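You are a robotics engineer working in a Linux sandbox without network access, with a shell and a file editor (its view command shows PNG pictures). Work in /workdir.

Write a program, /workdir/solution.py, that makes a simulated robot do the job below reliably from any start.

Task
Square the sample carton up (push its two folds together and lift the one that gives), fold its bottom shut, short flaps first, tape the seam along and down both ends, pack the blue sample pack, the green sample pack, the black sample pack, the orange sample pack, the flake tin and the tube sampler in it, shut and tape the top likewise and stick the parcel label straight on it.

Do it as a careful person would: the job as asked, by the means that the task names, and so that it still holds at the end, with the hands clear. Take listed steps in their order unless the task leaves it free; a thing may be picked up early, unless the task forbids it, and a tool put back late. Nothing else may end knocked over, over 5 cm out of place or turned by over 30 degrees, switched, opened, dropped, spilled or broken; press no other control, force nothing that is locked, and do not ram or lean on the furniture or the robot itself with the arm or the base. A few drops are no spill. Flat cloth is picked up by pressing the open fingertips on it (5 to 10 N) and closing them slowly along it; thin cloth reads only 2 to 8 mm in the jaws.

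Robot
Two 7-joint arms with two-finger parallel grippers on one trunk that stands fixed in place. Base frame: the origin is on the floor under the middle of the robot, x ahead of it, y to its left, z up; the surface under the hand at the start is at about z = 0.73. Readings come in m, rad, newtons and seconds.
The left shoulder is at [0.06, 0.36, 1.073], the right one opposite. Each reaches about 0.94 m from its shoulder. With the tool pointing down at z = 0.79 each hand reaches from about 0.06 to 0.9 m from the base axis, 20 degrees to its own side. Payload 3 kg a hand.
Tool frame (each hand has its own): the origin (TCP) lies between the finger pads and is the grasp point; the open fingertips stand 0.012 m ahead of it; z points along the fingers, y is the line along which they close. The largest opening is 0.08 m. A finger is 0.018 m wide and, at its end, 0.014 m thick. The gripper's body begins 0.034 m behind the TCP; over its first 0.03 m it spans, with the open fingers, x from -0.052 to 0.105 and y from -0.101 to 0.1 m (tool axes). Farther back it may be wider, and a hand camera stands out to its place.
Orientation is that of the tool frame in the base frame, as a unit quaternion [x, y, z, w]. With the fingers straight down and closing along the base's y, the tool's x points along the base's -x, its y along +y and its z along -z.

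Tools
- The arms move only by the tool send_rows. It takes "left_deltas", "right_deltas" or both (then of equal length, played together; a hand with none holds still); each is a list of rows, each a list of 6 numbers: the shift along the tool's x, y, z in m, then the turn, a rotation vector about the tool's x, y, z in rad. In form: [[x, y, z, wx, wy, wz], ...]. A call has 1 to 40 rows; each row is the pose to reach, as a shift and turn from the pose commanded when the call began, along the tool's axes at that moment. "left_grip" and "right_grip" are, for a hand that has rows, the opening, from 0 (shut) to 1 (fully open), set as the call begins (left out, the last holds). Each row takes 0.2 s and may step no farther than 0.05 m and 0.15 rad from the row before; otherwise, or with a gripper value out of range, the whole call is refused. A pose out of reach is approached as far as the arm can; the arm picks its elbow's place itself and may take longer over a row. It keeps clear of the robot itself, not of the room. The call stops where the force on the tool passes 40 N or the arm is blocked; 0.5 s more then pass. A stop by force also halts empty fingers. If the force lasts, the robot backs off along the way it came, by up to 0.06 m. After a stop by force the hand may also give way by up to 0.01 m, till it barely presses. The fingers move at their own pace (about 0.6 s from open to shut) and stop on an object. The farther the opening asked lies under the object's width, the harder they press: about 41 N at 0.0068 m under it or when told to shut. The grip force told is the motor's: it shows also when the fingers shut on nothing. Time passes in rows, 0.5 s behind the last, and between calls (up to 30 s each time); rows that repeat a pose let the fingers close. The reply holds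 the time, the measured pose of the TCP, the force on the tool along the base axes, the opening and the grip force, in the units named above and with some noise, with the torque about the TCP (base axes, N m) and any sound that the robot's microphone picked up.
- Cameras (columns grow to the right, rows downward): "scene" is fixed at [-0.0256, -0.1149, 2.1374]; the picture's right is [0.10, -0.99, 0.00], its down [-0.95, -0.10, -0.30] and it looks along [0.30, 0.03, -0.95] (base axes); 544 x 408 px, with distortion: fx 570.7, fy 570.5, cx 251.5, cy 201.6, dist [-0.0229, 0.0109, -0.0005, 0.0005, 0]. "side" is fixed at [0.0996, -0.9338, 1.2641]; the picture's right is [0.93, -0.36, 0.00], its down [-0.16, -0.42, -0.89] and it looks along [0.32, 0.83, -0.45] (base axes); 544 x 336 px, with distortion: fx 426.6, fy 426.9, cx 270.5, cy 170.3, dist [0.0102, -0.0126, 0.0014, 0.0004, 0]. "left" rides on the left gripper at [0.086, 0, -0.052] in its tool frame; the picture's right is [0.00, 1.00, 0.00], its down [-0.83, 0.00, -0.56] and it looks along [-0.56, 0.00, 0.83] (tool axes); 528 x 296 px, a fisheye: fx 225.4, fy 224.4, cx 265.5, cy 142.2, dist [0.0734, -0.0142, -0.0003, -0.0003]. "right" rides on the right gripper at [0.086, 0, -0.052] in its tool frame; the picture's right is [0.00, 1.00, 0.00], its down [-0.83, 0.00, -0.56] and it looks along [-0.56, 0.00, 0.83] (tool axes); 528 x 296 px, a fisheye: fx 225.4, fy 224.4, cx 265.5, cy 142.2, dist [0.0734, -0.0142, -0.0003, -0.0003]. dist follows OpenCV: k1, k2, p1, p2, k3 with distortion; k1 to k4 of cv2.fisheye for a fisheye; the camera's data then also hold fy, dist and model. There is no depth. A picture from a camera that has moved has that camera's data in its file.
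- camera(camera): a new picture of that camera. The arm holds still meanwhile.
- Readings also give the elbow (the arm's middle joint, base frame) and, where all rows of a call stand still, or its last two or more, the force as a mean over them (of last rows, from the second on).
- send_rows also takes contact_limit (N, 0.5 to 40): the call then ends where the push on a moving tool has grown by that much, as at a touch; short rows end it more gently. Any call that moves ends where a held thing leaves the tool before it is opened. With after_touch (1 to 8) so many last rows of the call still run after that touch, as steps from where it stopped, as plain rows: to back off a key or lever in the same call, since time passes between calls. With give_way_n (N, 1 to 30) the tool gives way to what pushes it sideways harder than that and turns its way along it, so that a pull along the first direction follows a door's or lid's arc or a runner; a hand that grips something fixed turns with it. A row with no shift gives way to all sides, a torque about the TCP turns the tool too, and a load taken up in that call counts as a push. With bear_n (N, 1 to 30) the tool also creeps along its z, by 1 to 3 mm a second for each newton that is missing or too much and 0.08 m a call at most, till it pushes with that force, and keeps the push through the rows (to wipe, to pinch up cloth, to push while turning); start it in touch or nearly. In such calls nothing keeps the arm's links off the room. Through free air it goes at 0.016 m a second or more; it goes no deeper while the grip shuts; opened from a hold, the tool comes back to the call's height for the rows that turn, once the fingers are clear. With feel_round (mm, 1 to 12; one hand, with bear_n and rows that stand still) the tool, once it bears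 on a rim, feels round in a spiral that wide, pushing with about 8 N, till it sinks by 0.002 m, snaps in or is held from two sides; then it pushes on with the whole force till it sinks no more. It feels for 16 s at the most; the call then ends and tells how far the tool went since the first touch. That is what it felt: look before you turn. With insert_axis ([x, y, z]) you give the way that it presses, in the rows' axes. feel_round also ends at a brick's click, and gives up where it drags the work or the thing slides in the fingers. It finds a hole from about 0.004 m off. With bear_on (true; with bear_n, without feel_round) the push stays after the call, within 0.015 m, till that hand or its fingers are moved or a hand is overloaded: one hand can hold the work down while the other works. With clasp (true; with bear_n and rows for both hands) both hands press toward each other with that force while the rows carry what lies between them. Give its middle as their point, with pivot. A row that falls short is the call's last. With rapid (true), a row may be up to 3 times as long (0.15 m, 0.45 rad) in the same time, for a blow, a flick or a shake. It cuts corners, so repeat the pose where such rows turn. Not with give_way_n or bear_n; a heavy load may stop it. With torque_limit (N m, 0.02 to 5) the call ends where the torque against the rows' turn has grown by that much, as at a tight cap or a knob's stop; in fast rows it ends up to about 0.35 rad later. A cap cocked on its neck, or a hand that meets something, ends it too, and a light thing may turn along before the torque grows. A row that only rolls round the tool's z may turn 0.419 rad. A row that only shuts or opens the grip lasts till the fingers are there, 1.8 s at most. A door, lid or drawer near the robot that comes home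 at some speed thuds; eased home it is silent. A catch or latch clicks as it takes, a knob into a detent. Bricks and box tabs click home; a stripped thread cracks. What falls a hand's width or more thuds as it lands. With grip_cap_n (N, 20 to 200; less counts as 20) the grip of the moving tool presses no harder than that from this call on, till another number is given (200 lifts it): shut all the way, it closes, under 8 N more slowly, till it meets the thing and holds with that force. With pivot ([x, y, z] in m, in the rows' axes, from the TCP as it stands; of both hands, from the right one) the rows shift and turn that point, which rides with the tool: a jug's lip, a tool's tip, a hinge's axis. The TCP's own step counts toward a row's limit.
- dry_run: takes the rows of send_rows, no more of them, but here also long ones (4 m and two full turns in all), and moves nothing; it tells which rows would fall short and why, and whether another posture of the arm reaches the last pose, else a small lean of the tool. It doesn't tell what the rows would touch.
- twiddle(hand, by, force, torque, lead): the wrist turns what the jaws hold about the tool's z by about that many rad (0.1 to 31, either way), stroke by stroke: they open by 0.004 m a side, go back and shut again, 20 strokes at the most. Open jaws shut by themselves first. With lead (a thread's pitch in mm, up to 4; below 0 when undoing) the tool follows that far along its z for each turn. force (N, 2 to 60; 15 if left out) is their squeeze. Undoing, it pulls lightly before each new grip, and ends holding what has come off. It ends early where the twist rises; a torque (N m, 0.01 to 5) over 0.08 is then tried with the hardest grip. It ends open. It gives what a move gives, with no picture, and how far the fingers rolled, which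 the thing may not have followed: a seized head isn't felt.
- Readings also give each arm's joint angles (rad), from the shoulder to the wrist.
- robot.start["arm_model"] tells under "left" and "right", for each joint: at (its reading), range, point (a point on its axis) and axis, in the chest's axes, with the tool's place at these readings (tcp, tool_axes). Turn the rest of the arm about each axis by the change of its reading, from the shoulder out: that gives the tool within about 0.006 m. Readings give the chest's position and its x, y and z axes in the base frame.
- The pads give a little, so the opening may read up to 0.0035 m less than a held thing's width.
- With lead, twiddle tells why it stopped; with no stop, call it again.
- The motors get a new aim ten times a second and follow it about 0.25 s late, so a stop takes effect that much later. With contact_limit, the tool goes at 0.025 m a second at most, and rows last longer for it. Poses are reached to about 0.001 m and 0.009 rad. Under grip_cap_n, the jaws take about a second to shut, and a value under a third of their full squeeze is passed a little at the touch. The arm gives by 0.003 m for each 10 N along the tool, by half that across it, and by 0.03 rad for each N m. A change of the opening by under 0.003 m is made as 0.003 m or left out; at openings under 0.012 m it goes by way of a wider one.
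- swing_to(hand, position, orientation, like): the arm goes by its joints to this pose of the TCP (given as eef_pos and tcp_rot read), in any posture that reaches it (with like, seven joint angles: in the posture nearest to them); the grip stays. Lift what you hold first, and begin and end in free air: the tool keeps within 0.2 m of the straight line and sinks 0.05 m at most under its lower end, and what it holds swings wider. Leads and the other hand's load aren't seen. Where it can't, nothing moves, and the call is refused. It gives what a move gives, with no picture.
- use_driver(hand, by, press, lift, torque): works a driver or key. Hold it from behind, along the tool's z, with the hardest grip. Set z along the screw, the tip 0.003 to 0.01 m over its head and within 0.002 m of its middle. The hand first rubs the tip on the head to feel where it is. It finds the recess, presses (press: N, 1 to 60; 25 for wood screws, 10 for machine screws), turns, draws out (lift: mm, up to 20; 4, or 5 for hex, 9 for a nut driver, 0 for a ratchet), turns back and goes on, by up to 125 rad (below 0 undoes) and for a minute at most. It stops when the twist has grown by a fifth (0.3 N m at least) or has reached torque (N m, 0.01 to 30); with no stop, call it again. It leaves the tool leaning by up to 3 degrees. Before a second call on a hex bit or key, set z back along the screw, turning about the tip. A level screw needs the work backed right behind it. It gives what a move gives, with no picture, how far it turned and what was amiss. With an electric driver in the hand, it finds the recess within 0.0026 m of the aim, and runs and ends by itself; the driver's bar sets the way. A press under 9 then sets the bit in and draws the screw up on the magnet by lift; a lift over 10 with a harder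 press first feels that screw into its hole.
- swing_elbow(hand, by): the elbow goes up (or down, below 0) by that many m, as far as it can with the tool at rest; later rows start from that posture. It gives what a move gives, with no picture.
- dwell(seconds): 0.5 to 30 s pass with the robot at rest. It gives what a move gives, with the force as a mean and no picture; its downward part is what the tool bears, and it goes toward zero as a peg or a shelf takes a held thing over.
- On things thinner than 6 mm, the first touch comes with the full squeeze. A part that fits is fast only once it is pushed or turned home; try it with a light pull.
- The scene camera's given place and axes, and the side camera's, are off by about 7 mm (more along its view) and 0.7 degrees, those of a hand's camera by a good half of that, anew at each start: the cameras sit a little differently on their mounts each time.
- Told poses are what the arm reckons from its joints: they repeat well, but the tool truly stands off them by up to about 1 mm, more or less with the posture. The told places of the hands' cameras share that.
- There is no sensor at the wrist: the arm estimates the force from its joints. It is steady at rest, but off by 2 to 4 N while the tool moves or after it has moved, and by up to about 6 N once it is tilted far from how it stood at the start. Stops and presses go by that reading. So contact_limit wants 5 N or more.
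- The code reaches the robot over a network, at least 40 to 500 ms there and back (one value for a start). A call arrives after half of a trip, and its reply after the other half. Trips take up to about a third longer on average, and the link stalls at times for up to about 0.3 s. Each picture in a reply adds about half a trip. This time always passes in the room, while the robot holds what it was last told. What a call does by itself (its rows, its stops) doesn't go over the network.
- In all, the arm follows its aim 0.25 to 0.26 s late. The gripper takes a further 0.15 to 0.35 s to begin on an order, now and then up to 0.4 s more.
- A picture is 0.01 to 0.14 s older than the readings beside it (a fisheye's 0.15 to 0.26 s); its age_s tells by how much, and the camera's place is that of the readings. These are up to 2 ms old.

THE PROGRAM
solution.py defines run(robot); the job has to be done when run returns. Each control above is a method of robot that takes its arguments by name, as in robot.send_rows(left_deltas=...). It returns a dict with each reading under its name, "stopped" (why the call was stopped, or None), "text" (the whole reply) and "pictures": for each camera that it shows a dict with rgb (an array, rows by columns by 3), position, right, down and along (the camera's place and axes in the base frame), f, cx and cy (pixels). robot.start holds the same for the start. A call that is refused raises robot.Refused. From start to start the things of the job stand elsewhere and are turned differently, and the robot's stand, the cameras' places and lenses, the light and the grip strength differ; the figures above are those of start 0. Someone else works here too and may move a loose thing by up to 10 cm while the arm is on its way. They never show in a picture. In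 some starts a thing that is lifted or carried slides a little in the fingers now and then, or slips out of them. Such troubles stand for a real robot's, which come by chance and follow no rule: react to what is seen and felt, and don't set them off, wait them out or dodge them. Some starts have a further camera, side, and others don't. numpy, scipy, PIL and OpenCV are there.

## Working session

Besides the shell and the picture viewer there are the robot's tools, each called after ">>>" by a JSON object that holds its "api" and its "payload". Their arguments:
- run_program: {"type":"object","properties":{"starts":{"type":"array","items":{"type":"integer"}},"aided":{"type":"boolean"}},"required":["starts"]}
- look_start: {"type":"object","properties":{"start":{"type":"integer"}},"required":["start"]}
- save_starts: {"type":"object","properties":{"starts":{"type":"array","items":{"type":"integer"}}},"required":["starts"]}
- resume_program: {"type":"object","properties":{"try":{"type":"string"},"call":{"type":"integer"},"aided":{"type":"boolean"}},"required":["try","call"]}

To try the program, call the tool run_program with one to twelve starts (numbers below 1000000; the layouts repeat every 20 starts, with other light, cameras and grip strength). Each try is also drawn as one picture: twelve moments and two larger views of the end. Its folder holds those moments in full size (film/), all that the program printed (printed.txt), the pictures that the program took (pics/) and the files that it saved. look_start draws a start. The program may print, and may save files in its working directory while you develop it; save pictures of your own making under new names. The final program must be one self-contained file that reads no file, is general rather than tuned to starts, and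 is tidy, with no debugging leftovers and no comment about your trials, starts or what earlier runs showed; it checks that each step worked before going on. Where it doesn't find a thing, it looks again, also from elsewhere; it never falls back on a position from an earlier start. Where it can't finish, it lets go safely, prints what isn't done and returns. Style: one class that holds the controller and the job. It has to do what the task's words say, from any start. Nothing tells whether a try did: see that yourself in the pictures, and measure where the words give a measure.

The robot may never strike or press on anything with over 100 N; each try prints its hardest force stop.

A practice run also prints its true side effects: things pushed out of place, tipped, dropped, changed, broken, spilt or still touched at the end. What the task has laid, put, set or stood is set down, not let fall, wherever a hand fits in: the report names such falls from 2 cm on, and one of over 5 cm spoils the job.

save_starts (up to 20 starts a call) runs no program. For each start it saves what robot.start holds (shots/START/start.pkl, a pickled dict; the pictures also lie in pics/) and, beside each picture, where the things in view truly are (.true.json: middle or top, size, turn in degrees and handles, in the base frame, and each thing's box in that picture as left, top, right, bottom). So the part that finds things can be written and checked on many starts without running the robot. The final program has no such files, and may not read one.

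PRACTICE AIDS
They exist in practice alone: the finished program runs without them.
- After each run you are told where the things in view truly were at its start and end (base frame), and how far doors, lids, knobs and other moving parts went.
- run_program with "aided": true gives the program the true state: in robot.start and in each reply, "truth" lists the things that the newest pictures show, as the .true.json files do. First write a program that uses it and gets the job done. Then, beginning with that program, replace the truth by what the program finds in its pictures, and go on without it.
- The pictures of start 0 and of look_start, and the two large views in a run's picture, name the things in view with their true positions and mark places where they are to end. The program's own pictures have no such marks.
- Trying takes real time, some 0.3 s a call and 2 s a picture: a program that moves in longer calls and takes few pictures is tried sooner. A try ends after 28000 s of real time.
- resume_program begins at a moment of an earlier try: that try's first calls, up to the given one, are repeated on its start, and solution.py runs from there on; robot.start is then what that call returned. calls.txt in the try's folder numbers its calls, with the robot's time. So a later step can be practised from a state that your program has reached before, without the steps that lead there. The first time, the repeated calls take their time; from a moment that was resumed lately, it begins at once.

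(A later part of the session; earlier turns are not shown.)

```bash
cd /workdir; ls; ls src dev; wc -l src/*; ls runs | tail -15; ls runs/068_start6
```

```text
__pycache__
dev
pics
runs
shots
solution.py
src
start0
v
dev:
an.py
an1.py
an10.py
an2.py
an3.py
an4.py
an5.py
an6.py
an7.py
an8.py
an9.py
base.py
bk.py
bk0.py
build.py
cal.py
cam.py
e1.py
e10.py
e11.py
e12.py
e13.py
e14.py
e15.py
e16.py
e17.py
e18.py
e19.py
e2.py
e20.py
e21.py
e22.py
e23.py
e24.py
e25.py
e26.py
e27.py
e28.py
e29.py
e3.py
e30.py
e31.py
e32.py
e4.py
e5.py
e6.py
e7.py
e8.py
e9.py
ed.py
fake.py
h1.py
h2.py
harness.py
kin.py
lay.py
lay2.py
lg.sh
mk.sh
mont.py
off.py
pl.py
shot.py
st.py
st1.py
st2.py
st3.py
st4.py
st5.py
st6.py
st7.py
sv.py
x1.py
x2.py

src:
p0_head.py
p0b_ways.py
p1_move.py
p2_see.py
p3_find.py
p4_job.py
p4b_tape.py
p4c_pack.py
p5_station.py
  214 src/p0_head.py
  211 src/p0b_ways.py
  235 src/p1_move.py
  178 src/p2_see.py
  119 src/p3_find.py
  199 src/p4_job.py
  142 src/p4b_tape.py
   96 src/p4c_pack.py
   19 src/p5_station.py
 1413 total
054_start6
055_start6
056_start6
057_start6
058_start6
059_start6
060_start6
061_start6
062_start6
063_start6
064_start6
065_start6
066_start6
067_start6
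068_start6
calls.txt
film
film.png
ik.pkl
log.txt
pics
printed.txt
shot177.pkl
shot178.pkl
shot191.pkl
shot192.pkl
shot196.pkl
shot199.pkl
shot210.pkl
shot216.pkl
shot218.pkl
shot227.pkl
shot233.pkl
shot235.pkl
shot244.pkl
shot250.pkl
shot252.pkl
solution.py
state259.pkl
```

```bash
cd /workdir; cat src/p0_head* src/p0b_ways*
```

```text
"""Set up, pack, tape and label the sample carton with two arms and their hand cameras."""
from contextlib import suppress
from functools import partial
from itertools import pairwise, product

import cv2
import numpy as np
from scipy.spatial.transform import Rotation

X, Y, Z = np.eye(3)
HANDS = ('left', 'right')
OUTWARD = {'left': Y, 'right': -Y}
OTHER = {'left': 'right', 'right': 'left'}

# Sizes of the things of the job, in metres.
TABLE = 0.73
CLEAR = 1.08
LENGTH, WIDTH, WALL, FLAP, CARD = 0.23, 0.16, 0.101, 0.08, 0.0033
BOARD = (0.33, 0.22, 0.011)
FEEDER = 0.075
LABEL = (0.114, 0.076)
PACK = (0.103, 0.056, 0.023)

# The tape gun as it lies, from the middle of its handle (x forward, y toward its roll), and that point's height.
DISC, ROLLER, GRIP = np.array([[0.1305, 0.026, 0], [0.234, -0.033, 0], [0.044, 0, -0.002]])
GUN_LEVEL = 0.759
SEAT = (GRIP, np.diag([-1.0, 1, -1]))

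# Heights over the table: the rim of the carton standing on its flaps and on its bottom, and where it is clasped.
HIGH_RIM, LOW_RIM, CLASP = 0.1815, 0.104, 0.121
BITE = 0.012

# Ways to lean on the carton: the turn from the seam, the lean and the camera's side.
FAR_END_HOLDS = [(180, 12, 1), (180, 12, -1), (180, 0, 1), (180, 0, -1), (180, 25, -1)]
NEAR_END_HOLDS = list(product((90, 45), (25,), (1, -1)))
TOP_HOLD = [(0.085, height, 15) for height in (0.1, 0.015, CARD - 0.003)]
FLAP_HOLD = [(0.13, height, 20) for height in (0.1, 0.05, -0.01)]
FOLDS = list(product((1, -1), (1, -1), HANDS))
PINCHES = list(product(HANDS[::-1], (0, 25, -25), (1, -1), (180, 0)))

# Colours as log(red / green), log(blue / green) and log(green), taken from those of the table top.
CARD_HUE, WHITE_HUE = (0.32, -0.19), (0.16, 0.06)
PAINTS = {'table': (0, 0, -0.1), 'card': (0.35, -0.17, 0), 'white': (0.18, 0.09, 0.55), 'blue': (-0.13, 0.56, -0.3),
          'green': (-0.36, -0.1, 0), 'black': (0.18, 0.14, -0.75), 'orange': (0.75, -0.55, 0), 'wine': (0.88, 0.14, -0.5)}

# The goods: name, size, the paint that marks each besides white, and the least share of its top that shows this paint.
GOODS = (('blue sample pack', PACK, 'blue', 0.25), ('green sample pack', PACK, 'green', 0.25),
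         ('black sample pack', PACK, 'black', 0.25), ('orange sample pack', PACK, 'orange', 0.25),
         ('flake tin', (0.08, 0.056, 0.024), 'white', 0.7), ('tube sampler', (0.106, 0.045, 0.033), 'wine', 0.12))

# Tool frame: the fingertips' lead over the TCP, the hand camera's place and line of sight.
TIP = 0.012
EYE, SIGHT = np.array([0.086, 0.0, -0.052]), np.array([-0.56, 0.0, 0.828])

# Balls that fill the held gun and the hand (place in the tool frame, radius) and the forearm (back from the wrist, inward, radius).
HAND_BALLS = np.array([[-0.08, 0.026, 0, 0.06], [-0.175, -0.02, 0, 0.04], [0.08, 0, 0, 0.025]]
                      + [[0, y, -0.057, 0.023] for y in np.linspace(-0.08, 0.08, 7)]
                      + [[0, y, -0.085, 0.028] for y in np.linspace(-0.072, 0.072, 5)]
                      + [[-0.033, 0, -0.066, 0.022], [0.092, 0, -0.069, 0.022], [0, 0, -0.14, 0.048], [0, 0, -0.19, 0.05],
                         [0, 0, -0.24, 0.052]])
ARM_BALLS = np.array([[0, 0, 0.062], [0, 0.075, 0.068], [0.07, 0.085, 0.05], [0.13, 0.06, 0.05], [0.2, 0.02, 0.068],
                      [0.28, 0, 0.068]])
LADEN = np.r_[HAND_BALLS[:, 3], ARM_BALLS[:, 2], 0.07, 0.085]
BARE = np.r_[-1, -1, -1, LADEN[3:]]
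BOWS = np.array([0 * Z, Z, -X, X, Y, -Y, Z - X, Z + X, -1.5 * X]) * 0.15
SEEDS = np.array([[0, 0.2, 0, 2.2, twist, 1, roll] for twist in (-1.5, 0, 1.5) for roll in (-2.6, -0.8, 1)])


def vec(*values):
    return np.array(values, float)


def unit(v):
    return v / np.linalg.norm(v, axis=-1, keepdims=True)


def heading(degrees):
    return vec(np.cos(np.radians(degrees)), np.sin(np.radians(degrees)), 0)


def bearing(v):
    return np.degrees(np.arctan2(v[1], v[0]))


def wrap(angle, period=360):
    return (angle + period / 2) % period - period / 2


def spin(axis, degrees):
    return Rotation.from_rotvec(unit(axis) * np.radians(degrees)).as_matrix()


def rotvec(matrix):
    return Rotation.from_matrix(matrix).as_rotvec()


def frame(z, x):
    """Axes with the given z, and x as near to the given one as can be."""
    z = unit(z)
    x = unit(x - z * (x @ z))
    return np.column_stack([x, np.cross(z, x), z])


def lean(toward, degrees, camera):
    """A tool that points down, its wrist leaning to one side, its camera on the given side."""
    angle = np.radians(degrees)
    return frame(-Z * np.cos(angle) - toward * np.sin(angle), camera)


def at_tips(point, axes):
    return point - axes[:, 2] * TIP, axes


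def shifted(pose, shift):
    return pose[0] + shift, pose[1]


def carried(pose, pivot, turn, shift):
    """A pose that is turned about a point and then shifted."""
    return pivot + shift + turn @ (pose[0] - pivot), turn @ pose[1]


def filled(plan, step, turn):
    """A plan with so many poses put in between that no hand steps or turns by more than given."""
    rows = {hand: [] for hand in plan}
    for starts, ends in pairwise(zip(*plan.values())):
        legs = [(end[0] - start[0], rotvec(end[1] @ start[1].T)) for start, end in zip(starts, ends)]
        count = 1 + int(max(max(np.linalg.norm(shift) / step, np.linalg.norm(twist) / turn) for shift, twist in legs))
        for hand, start, (shift, twist) in zip(plan, starts, legs):
            rows[hand] += [carried(start, start[0], Rotation.from_rotvec(twist * part).as_matrix(), shift * part)
                           for part in np.arange(1, count + 1) / count]
    return rows


def portion(plan, first, last=None):
    return {hand: way[first:last] for hand, way in plan.items()}


def viewpoint(target, azimuth, tilt, distance):
    """A hand whose camera looks at the target from one side; at a tilt of -34 it looks straight down."""
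    axes = lean(heading(azimuth), tilt, heading(azimuth))
    return target - axes @ (SIGHT * distance + EYE), axes


def block(middle, axes, size):
    """A box as five rows: its middle, its three axes and its half sizes."""
    return np.array([middle, *axes, np.asarray(size) / 2])


def level_block(x, y, yaw, foot, size):
    along = heading(yaw)
    return block(vec(x, y, foot + size[2] / 2), (along, np.cross(Z, along), Z), size)


def carton_blocks(middle, along, across, up, corner, upper, lower):
    """The walls and flaps of the carton. Flap angles go round from the long side at -across."""
    slant = along * np.cos(np.radians(corner)) + across * np.sin(np.radians(corner))
    square = across * np.cos(np.radians(corner)) - along * np.sin(np.radians(corner))
    sides = ((along, -across, -slant * WIDTH, LENGTH), (slant, -square, along * LENGTH, WIDTH),
             (along, across, slant * WIDTH, LENGTH), (slant, square, -along * LENGTH, WIDTH))
    blocks = []
    for (run, out, offset, length), *angles in zip(sides, upper, lower):
        centre = middle + offset / 2
        blocks.append(block(centre + out * CARD / 2, (run, out, up), (length + CARD, CARD, WALL)))
        hinge = WALL / 2 - (CARD if length == WIDTH else 0)
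        for end, angle in zip((up, -up), np.radians(angles)):
            reach = end * np.cos(angle) - out * np.sin(angle)
            face = out * np.cos(angle) + end * np.sin(angle)
            blocks.append(block(centre + end * hinge + reach * FLAP / 2 + face * CARD / 2,
                                (run, face, reach), (length - CARD, CARD, FLAP)))
    return np.array(blocks)


def lying_carton(x, y, yaw, corner):
    """The carton on its long wall, whose middle is at x, y."""
    along, angle = heading(yaw), np.radians(corner)
    middle = vec(x, y, TABLE + CARD) + (along * np.cos(angle) + Z * np.sin(angle)) * WIDTH / 2
    return carton_blocks(middle, along, Z, np.cross(Z, along), corner, [0] * 4, [0] * 4)


def standing_carton(rim, x, y, yaw, corner, *flaps):
    along = heading(yaw)
    lower = [0 if rim == HIGH_RIM else 90] * 4
    return carton_blocks(vec(x, y, TABLE + rim - WALL / 2), along, np.cross(Z, along), Z, corner, flaps, lower)


def flat_blocks(foot, size):
    """The shape of a box of this size that lies at x, y with some turn."""
    return lambda x, y, yaw: level_block(x, y, yaw, foot, size)[None]


def gun_blocks(x, y, yaw):
    """The red parts of the tape gun as it lies: its handle, and the disc at x, y on its roll."""
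    handle = vec(x, y, 0) - spin(Z, yaw) @ (DISC - (0.007, 0, 0))
    return np.array([level_block(*handle[:2], yaw, GUN_LEVEL - 0.013, (0.1265, 0.0217, 0.026))]
                    + [level_block(x, y, turn, GUN_LEVEL + 0.021, (0.07, 0.0139, 0.002)) for turn in np.arange(8) * 22.5])


def leaflet_blocks(x, y, yaw, depth=0.002):
    """The leaflet, which leans back from its foot at x, y, and so much of the room behind it."""
    up = Z * np.cos(np.radians(27)) + heading(yaw) * np.sin(np.radians(27))
    back = np.cross(heading(yaw + 90), up)
    return block(vec(x, y, TABLE) + up * 0.1485 + back * depth / 2, (heading(yaw + 90), back, up), (0.42, depth, 0.297))[None]


def meets(eye, rays, blocks):
    """Which of the rays from the eye meet any of the blocks."""
    start = np.einsum('bij,bj->bi', blocks[:, 1:4], eye - blocks[:, 0])
    step = np.einsum('bij,nj->nbi', blocks[:, 1:4], rays) + 1e-12
    one, other = (-blocks[:, 4] - start) / step, (blocks[:, 4] - start) / step
    enter, leave = np.minimum(one, other).max(2), np.maximum(one, other).min(2)
    return ((enter < leave) & (leave > 0)).any(1)


def squaring_plan(lying, pusher, tilt):
    """One hand stands at the fold that stays. The other pushes the fold that gives, and lifts it on its arc.

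    Both lean a little at first, to push on the layers of card that make the carton open. Later the steep wall
    slides along the body of the hand that stands, which moves the carton on.
    """
    root, along = vec(*lying[:2], TABLE), heading(lying[2])
    across, stop = np.cross(Z, along), -LENGTH / 2 - 0.013
    steps = [(LENGTH / 2 + WIDTH + 0.0145, height, 0, height, 1) for height in (0.12, 0.025, 0)]
    for angle in (2, 10, 20, 30, 40, 50, 60, 70, 80, 86, 93):
        sine, cosine = np.sin(np.radians(angle)), np.cos(np.radians(angle))
        hinge = stop + max(0.008, 0.052 + (CARD - 0.061 * cosine) / sine)
        press = np.interp(angle, (2, 30, 50, 65, 93), (0.008, 0.002, 0.002, 0.005, 0.003))
        height = WIDTH * (sine - 0.035) - np.interp(angle, (86, 93), (0, 0.032))
        steps.append((hinge + LENGTH + WIDTH * cosine + 0.009 + CARD * sine - press, height, press, 0, np.interp(angle, (20, 45), (1, 0))))
    return {pusher: [at_tips(root + along * ahead + Z * (height + 0.0055), spin(across, -11 * part) @ lean(across, tilt * part, along))
                     for ahead, height, _, _, part in steps],
            OTHER[pusher]: [at_tips(root + along * (stop + press) + Z * (lift + 0.0025), lean(-along, 5 * part, -along))
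                            for _, _, press, lift, part in steps]}


def beside(rim, out, points, aside=0):
    """A hand at one side of the carton: its tips' distance from the middle, their height over the rim, its lean."""
    return [at_tips(rim + out * reach + Z * height, spin(out, aside) @ lean(out, tilt, out)) for reach, height, tilt in points]


def astride(rim, out, points, apart=0):
    """Both hands at facing sides. Where one is behind the other, they lean apart by up to so many degrees."""
    return {hand: beside(rim, out * side, points, -apart * out[0]) for hand, side in zip(HANDS, (1, -1))}


def either_way(rim, out, points, apart=0):
    return [astride(rim, out * side, points, apart) for side in (1, -1)]


def spreading(half):
    """Points that bend a flap outward from within."""
    steps = ((-0.025, 0.11), (-0.025, 0.062), (0.01, 0.055), (0.035, 0.04), (0.05, 0.02), (0.055, 0), (0.05, -0.01))
    return [(half + reach, height, 20) for reach, height in steps]


def closing(half, outside, tilt):
    """Points that push a flap upright from outside and then fold it flat."""
    points = [(half + min(outside, reach), height, 5) for reach, height in ((1, 0.12), (1, 0.03), (0.06, 0.04), (0.035, 0.053))]
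    for angle, radius in ((0, 0.056), (15, 0.06), (30, 0.06), (45, 0.053), (60, 0.045), (75, 0.045), (94, 0.045)):
        sine, cosine = np.sin(np.radians(angle)), np.cos(np.radians(angle))
        points.append((half - radius * sine + 0.013 * cosine, 0.004 + radius * cosine + 0.006 * sine, np.clip(angle, 5, tilt)))
    return points


def long_flap_stages(rim, along, across, holder):
    """One hand, open, comes down on both short flaps while the other still keeps its own down by the hinge.

    That other hand then shuts the long flap at -across, and the holder the one on its own side.
    Each stage is a hand, its way, its opening, the length of its steps and the force with which it then bears.
    """
    helper, closers = OTHER[holder], [beside(rim, across * side, closing(WIDTH / 2, 0.088, 30)) for side in (1, -1)]
    hold = [at_tips(rim + along * ahead + across * 0.03 + Z * height, lean(across, 15, across))
            for ahead, height in ((0.03, 0.11), (0.014, 0.06), (0.012, 0.03), (0.006, -0.004))]
    return [(helper, beside(rim - across * 0.02, -along, [(0.098, 0.008, 40)]), 0.048, 0.01, 0),
            (holder, beside(rim, along, [(0.095, 0.06, 15), (0.11, 0.12, 0)]) + hold[:2], 0.08, 0.04, 0),
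            (holder, hold[2:], 0.08, 0.008, 0),
            (helper, beside(rim, -along, [(0.13, 0.07, 40), (0.19, 0.12, 20)])
             + beside(rim, unit(-along - across), [(0.22, 0.12, 10)]) + closers[1][:2], 0.048, 0.04, 0),
            (helper, closers[1][2:], 0.048, 0.008, 14),
            (holder, [shifted(hold[-1], across * 0.04 + Z * 0.09)] + closers[0][:2], 0.048, 0.03, 0),
            (holder, closers[0][2:], 0.048, 0.008, 0)]


def folding_plan(rim, along, across, holder):
    """The chief poses of both hands from the short top flaps to the long ones."""
    poses = {holder: beside(rim, along, [(0.074, 0, 15)])[0], OTHER[holder]: beside(rim, -along, [(0.074, 0, 15)])[0]}
    plan = {hand: [pose] for hand, pose in poses.items()}
    for hand, way, _, step, _ in long_flap_stages(rim, along, across, holder):
        for poses[hand] in way[-1:] if step < 0.02 else way[-3::2]:
            plan = {each: plan[each] + [pose] for each, pose in poses.items()}
    return plan


def pressing(point, toward, tilt, camera):
    """A hand that comes down to press on a point, leaning to one side, with its camera on that side (1) or not (-1)."""
    return [at_tips(point + Z * height, lean(toward, tilt, toward * camera)) for height in (0.1, 0.008)]


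def gun_grip(place, seat=SEAT):
    """The hand on the tape gun that lies with its disc at x, y and some turn."""
    turn = spin(Z, place[2])
    return vec(*place[:2], GUN_LEVEL) + turn @ (seat[0] - DISC), turn @ seat[1]


def stroke(rim, along, points, seat=SEAT):
    """The right hand with the tape gun: the roller's place along the seam, its height over the rim, the gun's pitch."""
    way = []
    for ahead, height, pitch in points:
        gun = spin(np.cross(Z, along), pitch) @ np.column_stack([along, Z, np.cross(along, Z)])
        way.append((rim + along * ahead + Z * height + gun @ (seat[0] - ROLLER), gun @ seat[1]))
    return way


def rolling(*contacts):
    """Points of a stroke at which the roller presses on the carton. The wrist gives mostly across the gun."""
    points = []
    for ahead, height, normal, pitch, force in contacts:
        out, soft = heading(normal)[:2], heading(80 - pitch)[:2]
        points.append((*vec(ahead, height) + out * (0.0125 - 0.00025 * force) - soft * (soft @ out) * 0.00115 * force, pitch))
    return points


END = LENGTH / 2 + CARD
FAR_END = [(0.15, 0.1, 85), (0.145, -0.058, 90)] + rolling(
    (END, -0.058, 0, 90, 7), (END, -0.004, 0, 89, 7), (END - 0.001, 0, 30, 87, 7), (END - 0.003, 0.002, 60, 85, 9),
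    (END - 0.005, CARD, 90, 82, 11), (0.075, CARD, 90, 72, 12))
SEAM = rolling((0.02, CARD, 90, 55, 11), (-0.09, CARD, 90, 42, 9))
NEAR_END = (rolling((0.005 - END, CARD, 90, 40, 8), (0.003 - END, 0.002, 120, 38, 3)) + [(-0.134, 0.003, 37), (-0.137, -0.008, 36)]
            + rolling((-END, -0.008, 180, 36, 6), (-END, -0.06, 180, 40, 7)))
CUT = rolling(*((-END, -0.06, 180, pitch, 6) for pitch in (47, 50, 53, 56)))


def far_end_plan(rim, along, turn, tilt, camera):
    return {'left': pressing(rim - along * 0.075, spin(Z, turn) @ along, tilt, camera)[1:] * 3,
            'right': stroke(rim, along, FAR_END[1::3])}


def near_end_plan(rim, along, turn, tilt, camera):
    point = rim + along * 0.07 + np.cross(Z, along) * 0.035
    return {'left': pressing(point, spin(Z, turn) @ along, tilt, camera)[1:] * 3,
            'right': stroke(rim, along, [SEAM[-1], NEAR_END[-1], CUT[1]])}


def clasp_pose(point, out, up, tilt):
    """A hand whose open fingertips stand on the wall that faces out, leaning about their edge toward up."""
    axes = frame(-out * np.cos(np.radians(tilt)) - up * np.sin(np.radians(tilt)), -up)
    edge = 0.009 * np.sign(tilt)
    return point + up * edge - axes @ vec(-edge, 0, TIP), axes


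def turn_over_plan(foot, out):
    """Both hands clasp the carton between its long walls, the left at out, and roll it over."""
    steps = [(0, CLASP, 0.025), (0, CLASP, 0.008), (0, CLASP, 0)]
    for angle in range(0, 181, 15):
        cosine, sine = np.cos(np.radians(angle)), np.sin(np.radians(angle))
        lowest = max(CLASP * cosine, (CLASP - WALL - FLAP) * cosine) + END * sine
        steps.append((angle, max(lowest + 0.02, 0.19 * min(angle, 180 - angle, 60) / 60), 0))
    steps += [(180, WALL + FLAP + CARD - CLASP, gap) for gap in (0, 0.025)]
    return {hand: [clasp_pose(foot + Z * height + out * (WIDTH / 2 + CARD + gap) * side, out * side, spin(out, angle) @ Z,
                              np.interp(angle, (30, 150), (10, -13)))
                   for angle, height, gap in steps] for hand, side in zip(HANDS, (1, -1))}


def stand_up_plan(lying, foot, along, hand, slant, camera, flip):
    """A hand pinches the lying carton by its upper bottom flap, tips it upright and sets it down at foot."""
    run = heading(lying[2])
    axis, corner = np.cross(Z, run), np.radians(lying[3])
    middle = vec(*lying[:2], TABLE + CARD) + (run * np.cos(corner) + Z * np.sin(corner)) * WIDTH / 2
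    tip = 2 * middle - vec(*lying[:2], TABLE + CARD / 2) - axis * (WALL / 2 + FLAP)
    pinch = (tip + axis * 0.013, frame(spin(Z, slant) @ axis, run * camera))
    yaw = wrap(bearing(along) - lying[2] + flip)
    way = [shifted(pinch, -axis * 0.035 + Z * 0.1), shifted(pinch, -axis * 0.035), pinch]
    for tipped, height, part in ((0, 0.11, 0), (30, 0.17, 0), (60, 0.19, 0.2), (90, 0.18, 0.5), (90, 0.16, 1), (90, 0.1315, 1)):
        place = middle + (foot - middle) * part
        way.append(carried(pinch, middle, spin(Z, yaw * part) @ spin(run, -tipped), vec(*place[:2], TABLE + height) - middle))
    return {hand: way}


def gripping(point, camera, heights):
    """A hand over one of the goods, its camera raised so far that it clears the carton's wall later."""
    return [at_tips(point + Z * height, lean(-camera, 20, camera)) for height in heights]


def packing_way(foot, along, index):
    """A hand lowers one of the goods on its stack, leaning so that it clears that end of the carton.

    The two stacks grow by turns. Over the second the hand leans less, to clear the first.
    """
    (_, width, height), second = GOODS[index][1], index % 2
    out, camera, level = along * (1 - 2 * second), np.cross(Z, along), 2 * CARD + PACK[2] * (index // 2)
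    tilt = spin(np.cross(out, Z), 20 if second else 24)
    edge = foot + camera * 0.004 + out * ((0.039 if second else 0.045) - width / 2) + Z * (level + 0.002)
    pose = carried(gripping(edge + out * width / 2, camera, [height - BITE])[0], edge, tilt, 0)
    return [shifted(pose, -out * aside + Z * lift) for aside, lift in ((0.018, 0.22 - level), (0.012, 0.06), (0.005, 0.02), (0, 0))]


def station_stages(lying, foot, along):
    """What is done where the carton is folded and taped: stage by stage, the plans of which one must be within reach."""
    across, rims = np.cross(Z, along), (foot + Z * LOW_RIM, foot + Z * HIGH_RIM)
    yield [{'right': stroke(rims[0], along, [FAR_END[1], FAR_END[-1], NEAR_END[-1], CUT[1]])}]
    for rim in rims:
        yield [far_end_plan(rim, along, *hold) for hold in FAR_END_HOLDS]
        yield [near_end_plan(rim, along, *hold) for hold in NEAR_END_HOLDS]
    yield [folding_plan(rims[0], along * end, across * side, holder) for end, side, holder in FOLDS]
    yield either_way(rims[1], across, closing(WIDTH / 2, 0.088, 30)[1::3], 10)
    for rim, outside, points in zip(rims, (0.088, 0.028), (FLAP_HOLD[2:], spreading(WIDTH / 2)[1::5])):
        yield either_way(rim, across, points)
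        yield either_way(rim, along, closing(LENGTH / 2, outside, 15)[1::3])
    yield [stand_up_plan(lying, foot, along, *pinch) for pinch in PINCHES if pinch[0] == 'right']


def turning_stages(foot, along):
    across = np.cross(Z, along)
    yield [{hand: way[::3] for hand, way in turn_over_plan(foot, across).items()}]
    yield either_way(foot + Z * HIGH_RIM, along, TOP_HOLD)
    yield either_way(foot + Z * LOW_RIM, across, spreading(WIDTH / 2)[1::5])


def packing_stages(foot, along):
    yield either_way(foot + Z * LOW_RIM, along, spreading(LENGTH / 2)[1::5])
    yield either_way(foot + Z * LOW_RIM, np.cross(Z, along), FLAP_HOLD[2:])
    for index in (0, 1):
        yield [{'left': packing_way(foot, along, index)[::3]}]
```

```bash
cd /workdir; cat src/p1_move*
```

```text
class Packer:
    """The controller of the two arms, and the job that they do."""

    def __init__(self, robot):
        self.robot = robot
        self.reading = dict(robot.start)
        self.aim = {hand: self.pose(hand) for hand in HANDS}
        chest, axes = np.array(robot.start['chest position']), np.array(robot.start['chest axes'])
        self.arms = {hand: dict(at=np.array(model['at']), range=np.array(model['range']),
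                                point=chest + model['point'] @ axes, axis=unit(model['axis'] @ axes),
                                tcp=chest + model['tcp'] @ axes, tool=(model['tool_axes'] @ axes).T)
                     for hand, model in robot.start['arm_model'].items() if hand in HANDS}
        self.mount = {hand: np.zeros(6) for hand in HANDS}
        self.radii = dict.fromkeys(HANDS, BARE)
        self.table_hue = {}
        self.things = {'table': level_block(0.6, 0, 0, TABLE - 0.1, (2, 3, 0.1))[None]}
        self.places, self.goods = {}, {}

    # ------------------------------------------------------------------ readings

    def pose(self, hand):
        return vec(*self.reading[hand + '_eef_pos']), Rotation.from_quat(self.reading[hand + '_tcp_rot']).as_matrix()

    def force(self, hand):
        return vec(*self.reading[hand + '_ft_force'])

    def opening(self, hand):
        return self.reading[hand + '_opening']

    def joints(self, hand):
        return vec(*self.reading[hand + '_joint angles'])

    def call(self, control, **arguments):
        reply = getattr(self.robot, control)(**arguments)
        self.reading.update(reply)
        return reply

    # ------------------------------------------------------------------ planning

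    def forward(self, hand, postures):
        """For each posture: the tool's place and axes, and a point on each joint's axis with that axis."""
        arm = self.arms[hand]
        turn, shift, points, lines = np.tile(np.eye(3), (len(postures), 1, 1)), np.zeros((len(postures), 3)), [], []
        for point, axis, angle in zip(arm['point'], arm['axis'], (postures - arm['at']).T[..., None, None]):
            cross = np.cross(np.eye(3), axis)
            points.append(turn @ point + shift)
            lines.append(turn @ axis)
            turn = turn @ (np.eye(3) + np.sin(angle) * cross + (1 - np.cos(angle)) * (cross @ cross))
            shift = points[-1] - turn @ point
        return turn @ arm['tcp'] + shift, turn @ arm['tool'], np.stack(points, 1), np.stack(lines, 1)

    def solve(self, hand, places, axes, postures, lift):
        """Postures near the given ones that reach the poses, with the elbow lifted or not, and their room to the joints' ends."""
        low, high = self.arms[hand]['range'].T
        for remaining in range(30 if lift else 9, 0, -1):
            at, turned, points, lines = self.forward(hand, postures)
            miss = np.c_[places - at, 0.15 * np.cross(turned, axes, axis=1).sum(2)]
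            slopes = np.concatenate([np.cross(lines, at[:, None] - points), 0.3 * lines], 2)
            ease = -0.3 * ((2 * postures - low - high) / (high - low)) ** (7 if lift else 21)
            ease[:, :3] += lift * np.cross(lines[:, :3], points[:, 3:4] - points[:, :3])[..., 2]
            ease *= remaining > 3
            rest = miss[..., None] - slopes.transpose(0, 2, 1) @ ease[..., None]
            change = ease + (slopes @ np.linalg.solve(slopes.transpose(0, 2, 1) @ slopes + 1e-4 * np.eye(6), rest))[..., 0]
            change *= np.minimum(1, 0.4 / (np.abs(change).max(1, keepdims=True) + 1e-9))
            postures = np.clip(postures + change, low, high)
        reached = (np.linalg.norm(miss, axis=1) < 0.002) & ((turned * axes).sum((1, 2)) > 2.9)
        return postures, np.where(reached, np.minimum(postures - low, high - postures).min(1), -1)

    def balls(self, hand, postures):
        """Middles of the balls that fill the hand and the arm; the last is the elbow."""
        at, turned, points, lines = self.forward(hand, postures)
        forearm = lines[:, 4] * np.sign(((points[:, 4] - points[:, 3]) * lines[:, 4]).sum(1, keepdims=True))
        links = [points[:, 5] - forearm * back - lines[:, 5] * inward * OUTWARD[hand][1] for back, inward, _ in ARM_BALLS]
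        links += [points[:, 2] * 0.6 + points[:, 1] * 0.4, points[:, 3]]
        return np.concatenate([at[:, None] + HAND_BALLS[:, :3] @ turned.transpose(0, 2, 1), np.stack(links, 1)], 1)

    def clearance(self, points):
        """How far each point is from the nearest of the things that stand around."""
        blocks = np.concatenate(list(self.things.values()))
        beyond = np.abs(np.einsum('bij,...bj->...bi', blocks[:, 1:4], points[..., None, :] - blocks[:, 0])) - blocks[:, 4]
        return np.linalg.norm(np.maximum(beyond, 0), axis=-1).min(-1)

    def rate(self, hand, ways, seeds=SEEDS):
        """For each way of a hand: how much room it leaves, the posture to begin in, and the track of the balls."""
        postures, room, firsts, tracks = np.tile(seeds, (len(ways), 1)), np.inf, None, []
        for poses in zip(*ways):
            places, axes = (np.repeat(part, len(seeds), 0) for part in zip(*poses))
            postures, slack = self.solve(hand, places, axes, postures, seeds is SEEDS and not tracks)
            firsts = postures if firsts is None else firsts
            tracks.append(self.balls(hand, postures))
            gap = (self.clearance(tracks[-1]) - self.radii[hand]).min(1)
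            room = np.minimum.reduce([room + 0 * gap, np.where(slack < 0.02, -2, slack / 0.3), gap / 0.03 + 0.3,
                                      (tracks[-1][:, -1, 2] - 1.05) / 0.1])
        effort = np.abs(firsts - self.joints(hand)).sum(1)
        best = (np.minimum(room, 1) - 0.01 * effort).reshape(len(ways), -1).argmax(1) + np.arange(len(ways)) * len(seeds)
        return np.minimum(room[best], 1), firsts[best], np.array(tracks)[:, best]

    def rate_plans(self, plans, from_here=False, alone=False):
        """The room that each plan, a way for one hand or both, leaves to joints' ends, things and the other arm."""
        rooms, postures = [], {}
        tracks = {hand: self.balls(hand, self.joints(hand)[None])[None] for hand in HANDS}
        for hand in plans[0]:
            seeds = self.joints(hand)[None] if from_here else SEEDS
            room, postures[hand], tracks[hand] = self.rate(hand, [plan[hand] for plan in plans], seeds)
            rooms.append(room)
        if not alone or len(postures) == 2:
            for left, right in zip(*np.broadcast_arrays(tracks['left'], tracks['right'])):
                gaps = np.linalg.norm(left[:, :, None] - right[:, None], axis=3) - self.radii['right'] - self.radii['left'][:, None]
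                rooms.append(gaps.min((1, 2)) / 0.03 + 0.5)
        return np.min(rooms, 0), postures

    def rank(self, build, variants, alone=True, enough=0.8):
        """The few variants whose plans leave most room; of those that leave enough, the first ones."""
        variants = list(variants)
        plans, room = [build(*variant) for variant in variants], np.full(len(variants), -2.0)
        for batch in np.array_split(np.arange(len(plans)), 1 + len(plans) // 32):
            for hands in {frozenset(plans[index]) for index in batch}:
                alike = [index for index in batch if set(plans[index]) == hands]
                room[alike] = self.rate_plans([plans[index] for index in alike], alone=alone)[0]
            if room.max() >= enough:
                break
        order = np.argsort(0.1 * np.linspace(0, 1, len(room)) - np.minimum(room, enough))[:4]
        self.note('rank', variants[order[0]], room[order])
        if room[order[0]] < -0.5:
            raise RuntimeError('it is out of reach')
        return [variants[index] for index in order if room[index] >= min(0.4, room[order[0]])]

    # ------------------------------------------------------------------ moving

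    def move(self, plan, grip=None, step=0.045, turn=0.14, rest=0, **options):
        """Take one hand or both through their poses. Tells whether a touch ended it."""
        rows = filled({hand: [self.aim[hand], *way] + [way[-1]] * rest for hand, way in plan.items()}, step, turn)
        grips = grip if isinstance(grip, dict) else dict.fromkeys(plan, grip)
        options.update({hand + '_grip': float(width / 0.08) for hand, width in grips.items() if width is not None})
        for first in range(0, len(rows[next(iter(plan))]), 40):
            for hand, way in portion(rows, first, first + 40).items():
                place, axes = self.aim[hand]
                options[hand + '_deltas'] = [np.r_[(p - place) @ axes, rotvec(axes.T @ a)].tolist() for p, a in way]
            reply = self.call('send_rows', **options)
            short = 'out of reach' in reply['text']
            for hand, way in portion(rows, first, first + 40).items():
                self.aim[hand] = self.pose(hand) if short or reply['stopped'] or 'bear_n' in options else way[-1]
            if 'as much as was asked' in (reply['stopped'] or ''):
                return True
            if short or reply['stopped']:
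                raise RuntimeError(reply['stopped'] or 'a pose was out of reach')
        return False

    def shift(self, hand, by, **options):
        return self.move({hand: [shifted(self.aim[hand], by)]}, **options)

    def squeeze(self, hand, width):
        self.move({hand: [self.aim[hand]]}, grip=width, rest=5)
        return self.opening(hand)

    def bear(self, hand, force, within=0.022):
        """Press down with this force, on what must lie so near, and go on doing so."""
        start, axes = self.aim[hand]
        self.move({hand: [(start, axes)]}, rest=11, bear_n=force, bear_on=True, insert_axis=(-axes[2]).tolist())
        if np.linalg.norm(self.aim[hand][0] - start) > within:
            raise RuntimeError('the carton was not under the hand')

    def swing(self, hand, way):
        """Go by the joints to a place over the start of a way, in a posture from which all of it can be done."""
        high = vec(*way[0][0][:2], max(way[0][0][2], CLEAR))
        plans = [{hand: [(high + aside, way[0][1]), *way]} for aside in (OUTWARD[hand] * 0.1, *BOWS / 2)]
        rooms, postures = self.rate_plans(plans)
        self.rise(hand)
        for pick in np.argsort(-np.minimum(rooms, 0.3), kind='stable')[:6]:
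            place, axes = plans[pick][hand][0]
            with suppress(self.robot.Refused):
                self.call('swing_to', hand=hand, position=place.tolist(), like=postures[hand][pick].tolist(),
                          orientation=Rotation.from_matrix(axes).as_quat().tolist())
                self.aim[hand] = self.pose(hand)
                return
        raise RuntimeError('the arm found no way')

    def lift_elbows(self, hands):
        """Elbows drift aside as the arms move; the plans count on their being up."""
        for hand in hands:
            now, (place, axes) = self.joints(hand)[None], self.pose(hand)
            best = self.solve(hand, place[None], axes[None], now, True)[0]
            if abs(best - now)[0, 2] > 0.25:
                self.note('elbow', now, best)
                self.call('swing_elbow', hand=hand, by=0.004 + float(np.ptp(self.balls(hand, np.r_[now, best])[:, -1, 2])))
                self.note('elbow', self.joints(hand))

    def glide(self, plan, grip=None):
        """Go to where a plan begins, straight or in a bow, if all of it can be done from there."""
        self.lift_elbows(plan)
        straight = filled({hand: [self.aim[hand], way[0]] for hand, way in plan.items()}, 0.04, 0.13)
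        routes = [{hand: [shifted(pose, bow * np.sin(np.pi * (index + 1) / len(way))) for index, pose in enumerate(way)]
                   for hand, way in straight.items()} for bow in BOWS]
        rest = filled(plan, 0.2, 0.5)
        rooms = self.rate_plans([{hand: route[hand][::-2][::-1] + rest[hand] for hand in plan} for route in routes], True)[0]
        good = rooms >= min(0.4, self.rate_plans([plan], alone=True)[0][0] - 0.1)
        if good.any():
            self.move(routes[good.argmax()], grip)
            self.lift_elbows(plan)
            self.aim.update({hand: self.pose(hand) for hand in plan})
        return good.any()

    def rise(self, hand):
        place, axes = self.aim[hand]
        if place[2] < CLEAR - 0.02:
            self.glide({hand: [(vec(*place[:2], CLEAR), axes)]})

    def park(self, hand):
        home = {hand: [(vec(0.42, 0, 1.1) + OUTWARD[hand] * 0.5, frame(-Z, -X))]}
        if np.linalg.norm(self.aim[hand][0] - home[hand][0][0]) > 0.02:
            self.rise(hand)
            if not self.glide(home):
                self.swing(hand, home[hand])
                self.move(home)

    def approach(self, plan, grip=None, holding=()):
        """Bring the hands through free air to where a plan begins. Hands that are holding stay."""
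        if not self.glide(plan, grip):
            idle = [hand for hand in HANDS if hand not in plan and hand not in holding]
            for hand in idle + list(plan)[1:]:
                self.park(hand)
            if not (idle and self.glide(plan, grip)):
                for hand, way in plan.items():
                    self.swing(hand, way)
                self.move(portion(plan, 0, 1), grip)

    def begin(self, build, variants, grip=None, holding=()):
        """Bring the hands to the start of the best variant of a plan, rather one that needs no swing. Gives that plan."""
        plans = [build(*variant) for variant in self.rank(build, variants, alone=not holding)]
        for plan in plans:
            if self.glide(plan, grip):
                return plan
        self.approach(plans[0], grip, holding)
        return plans[0]
```

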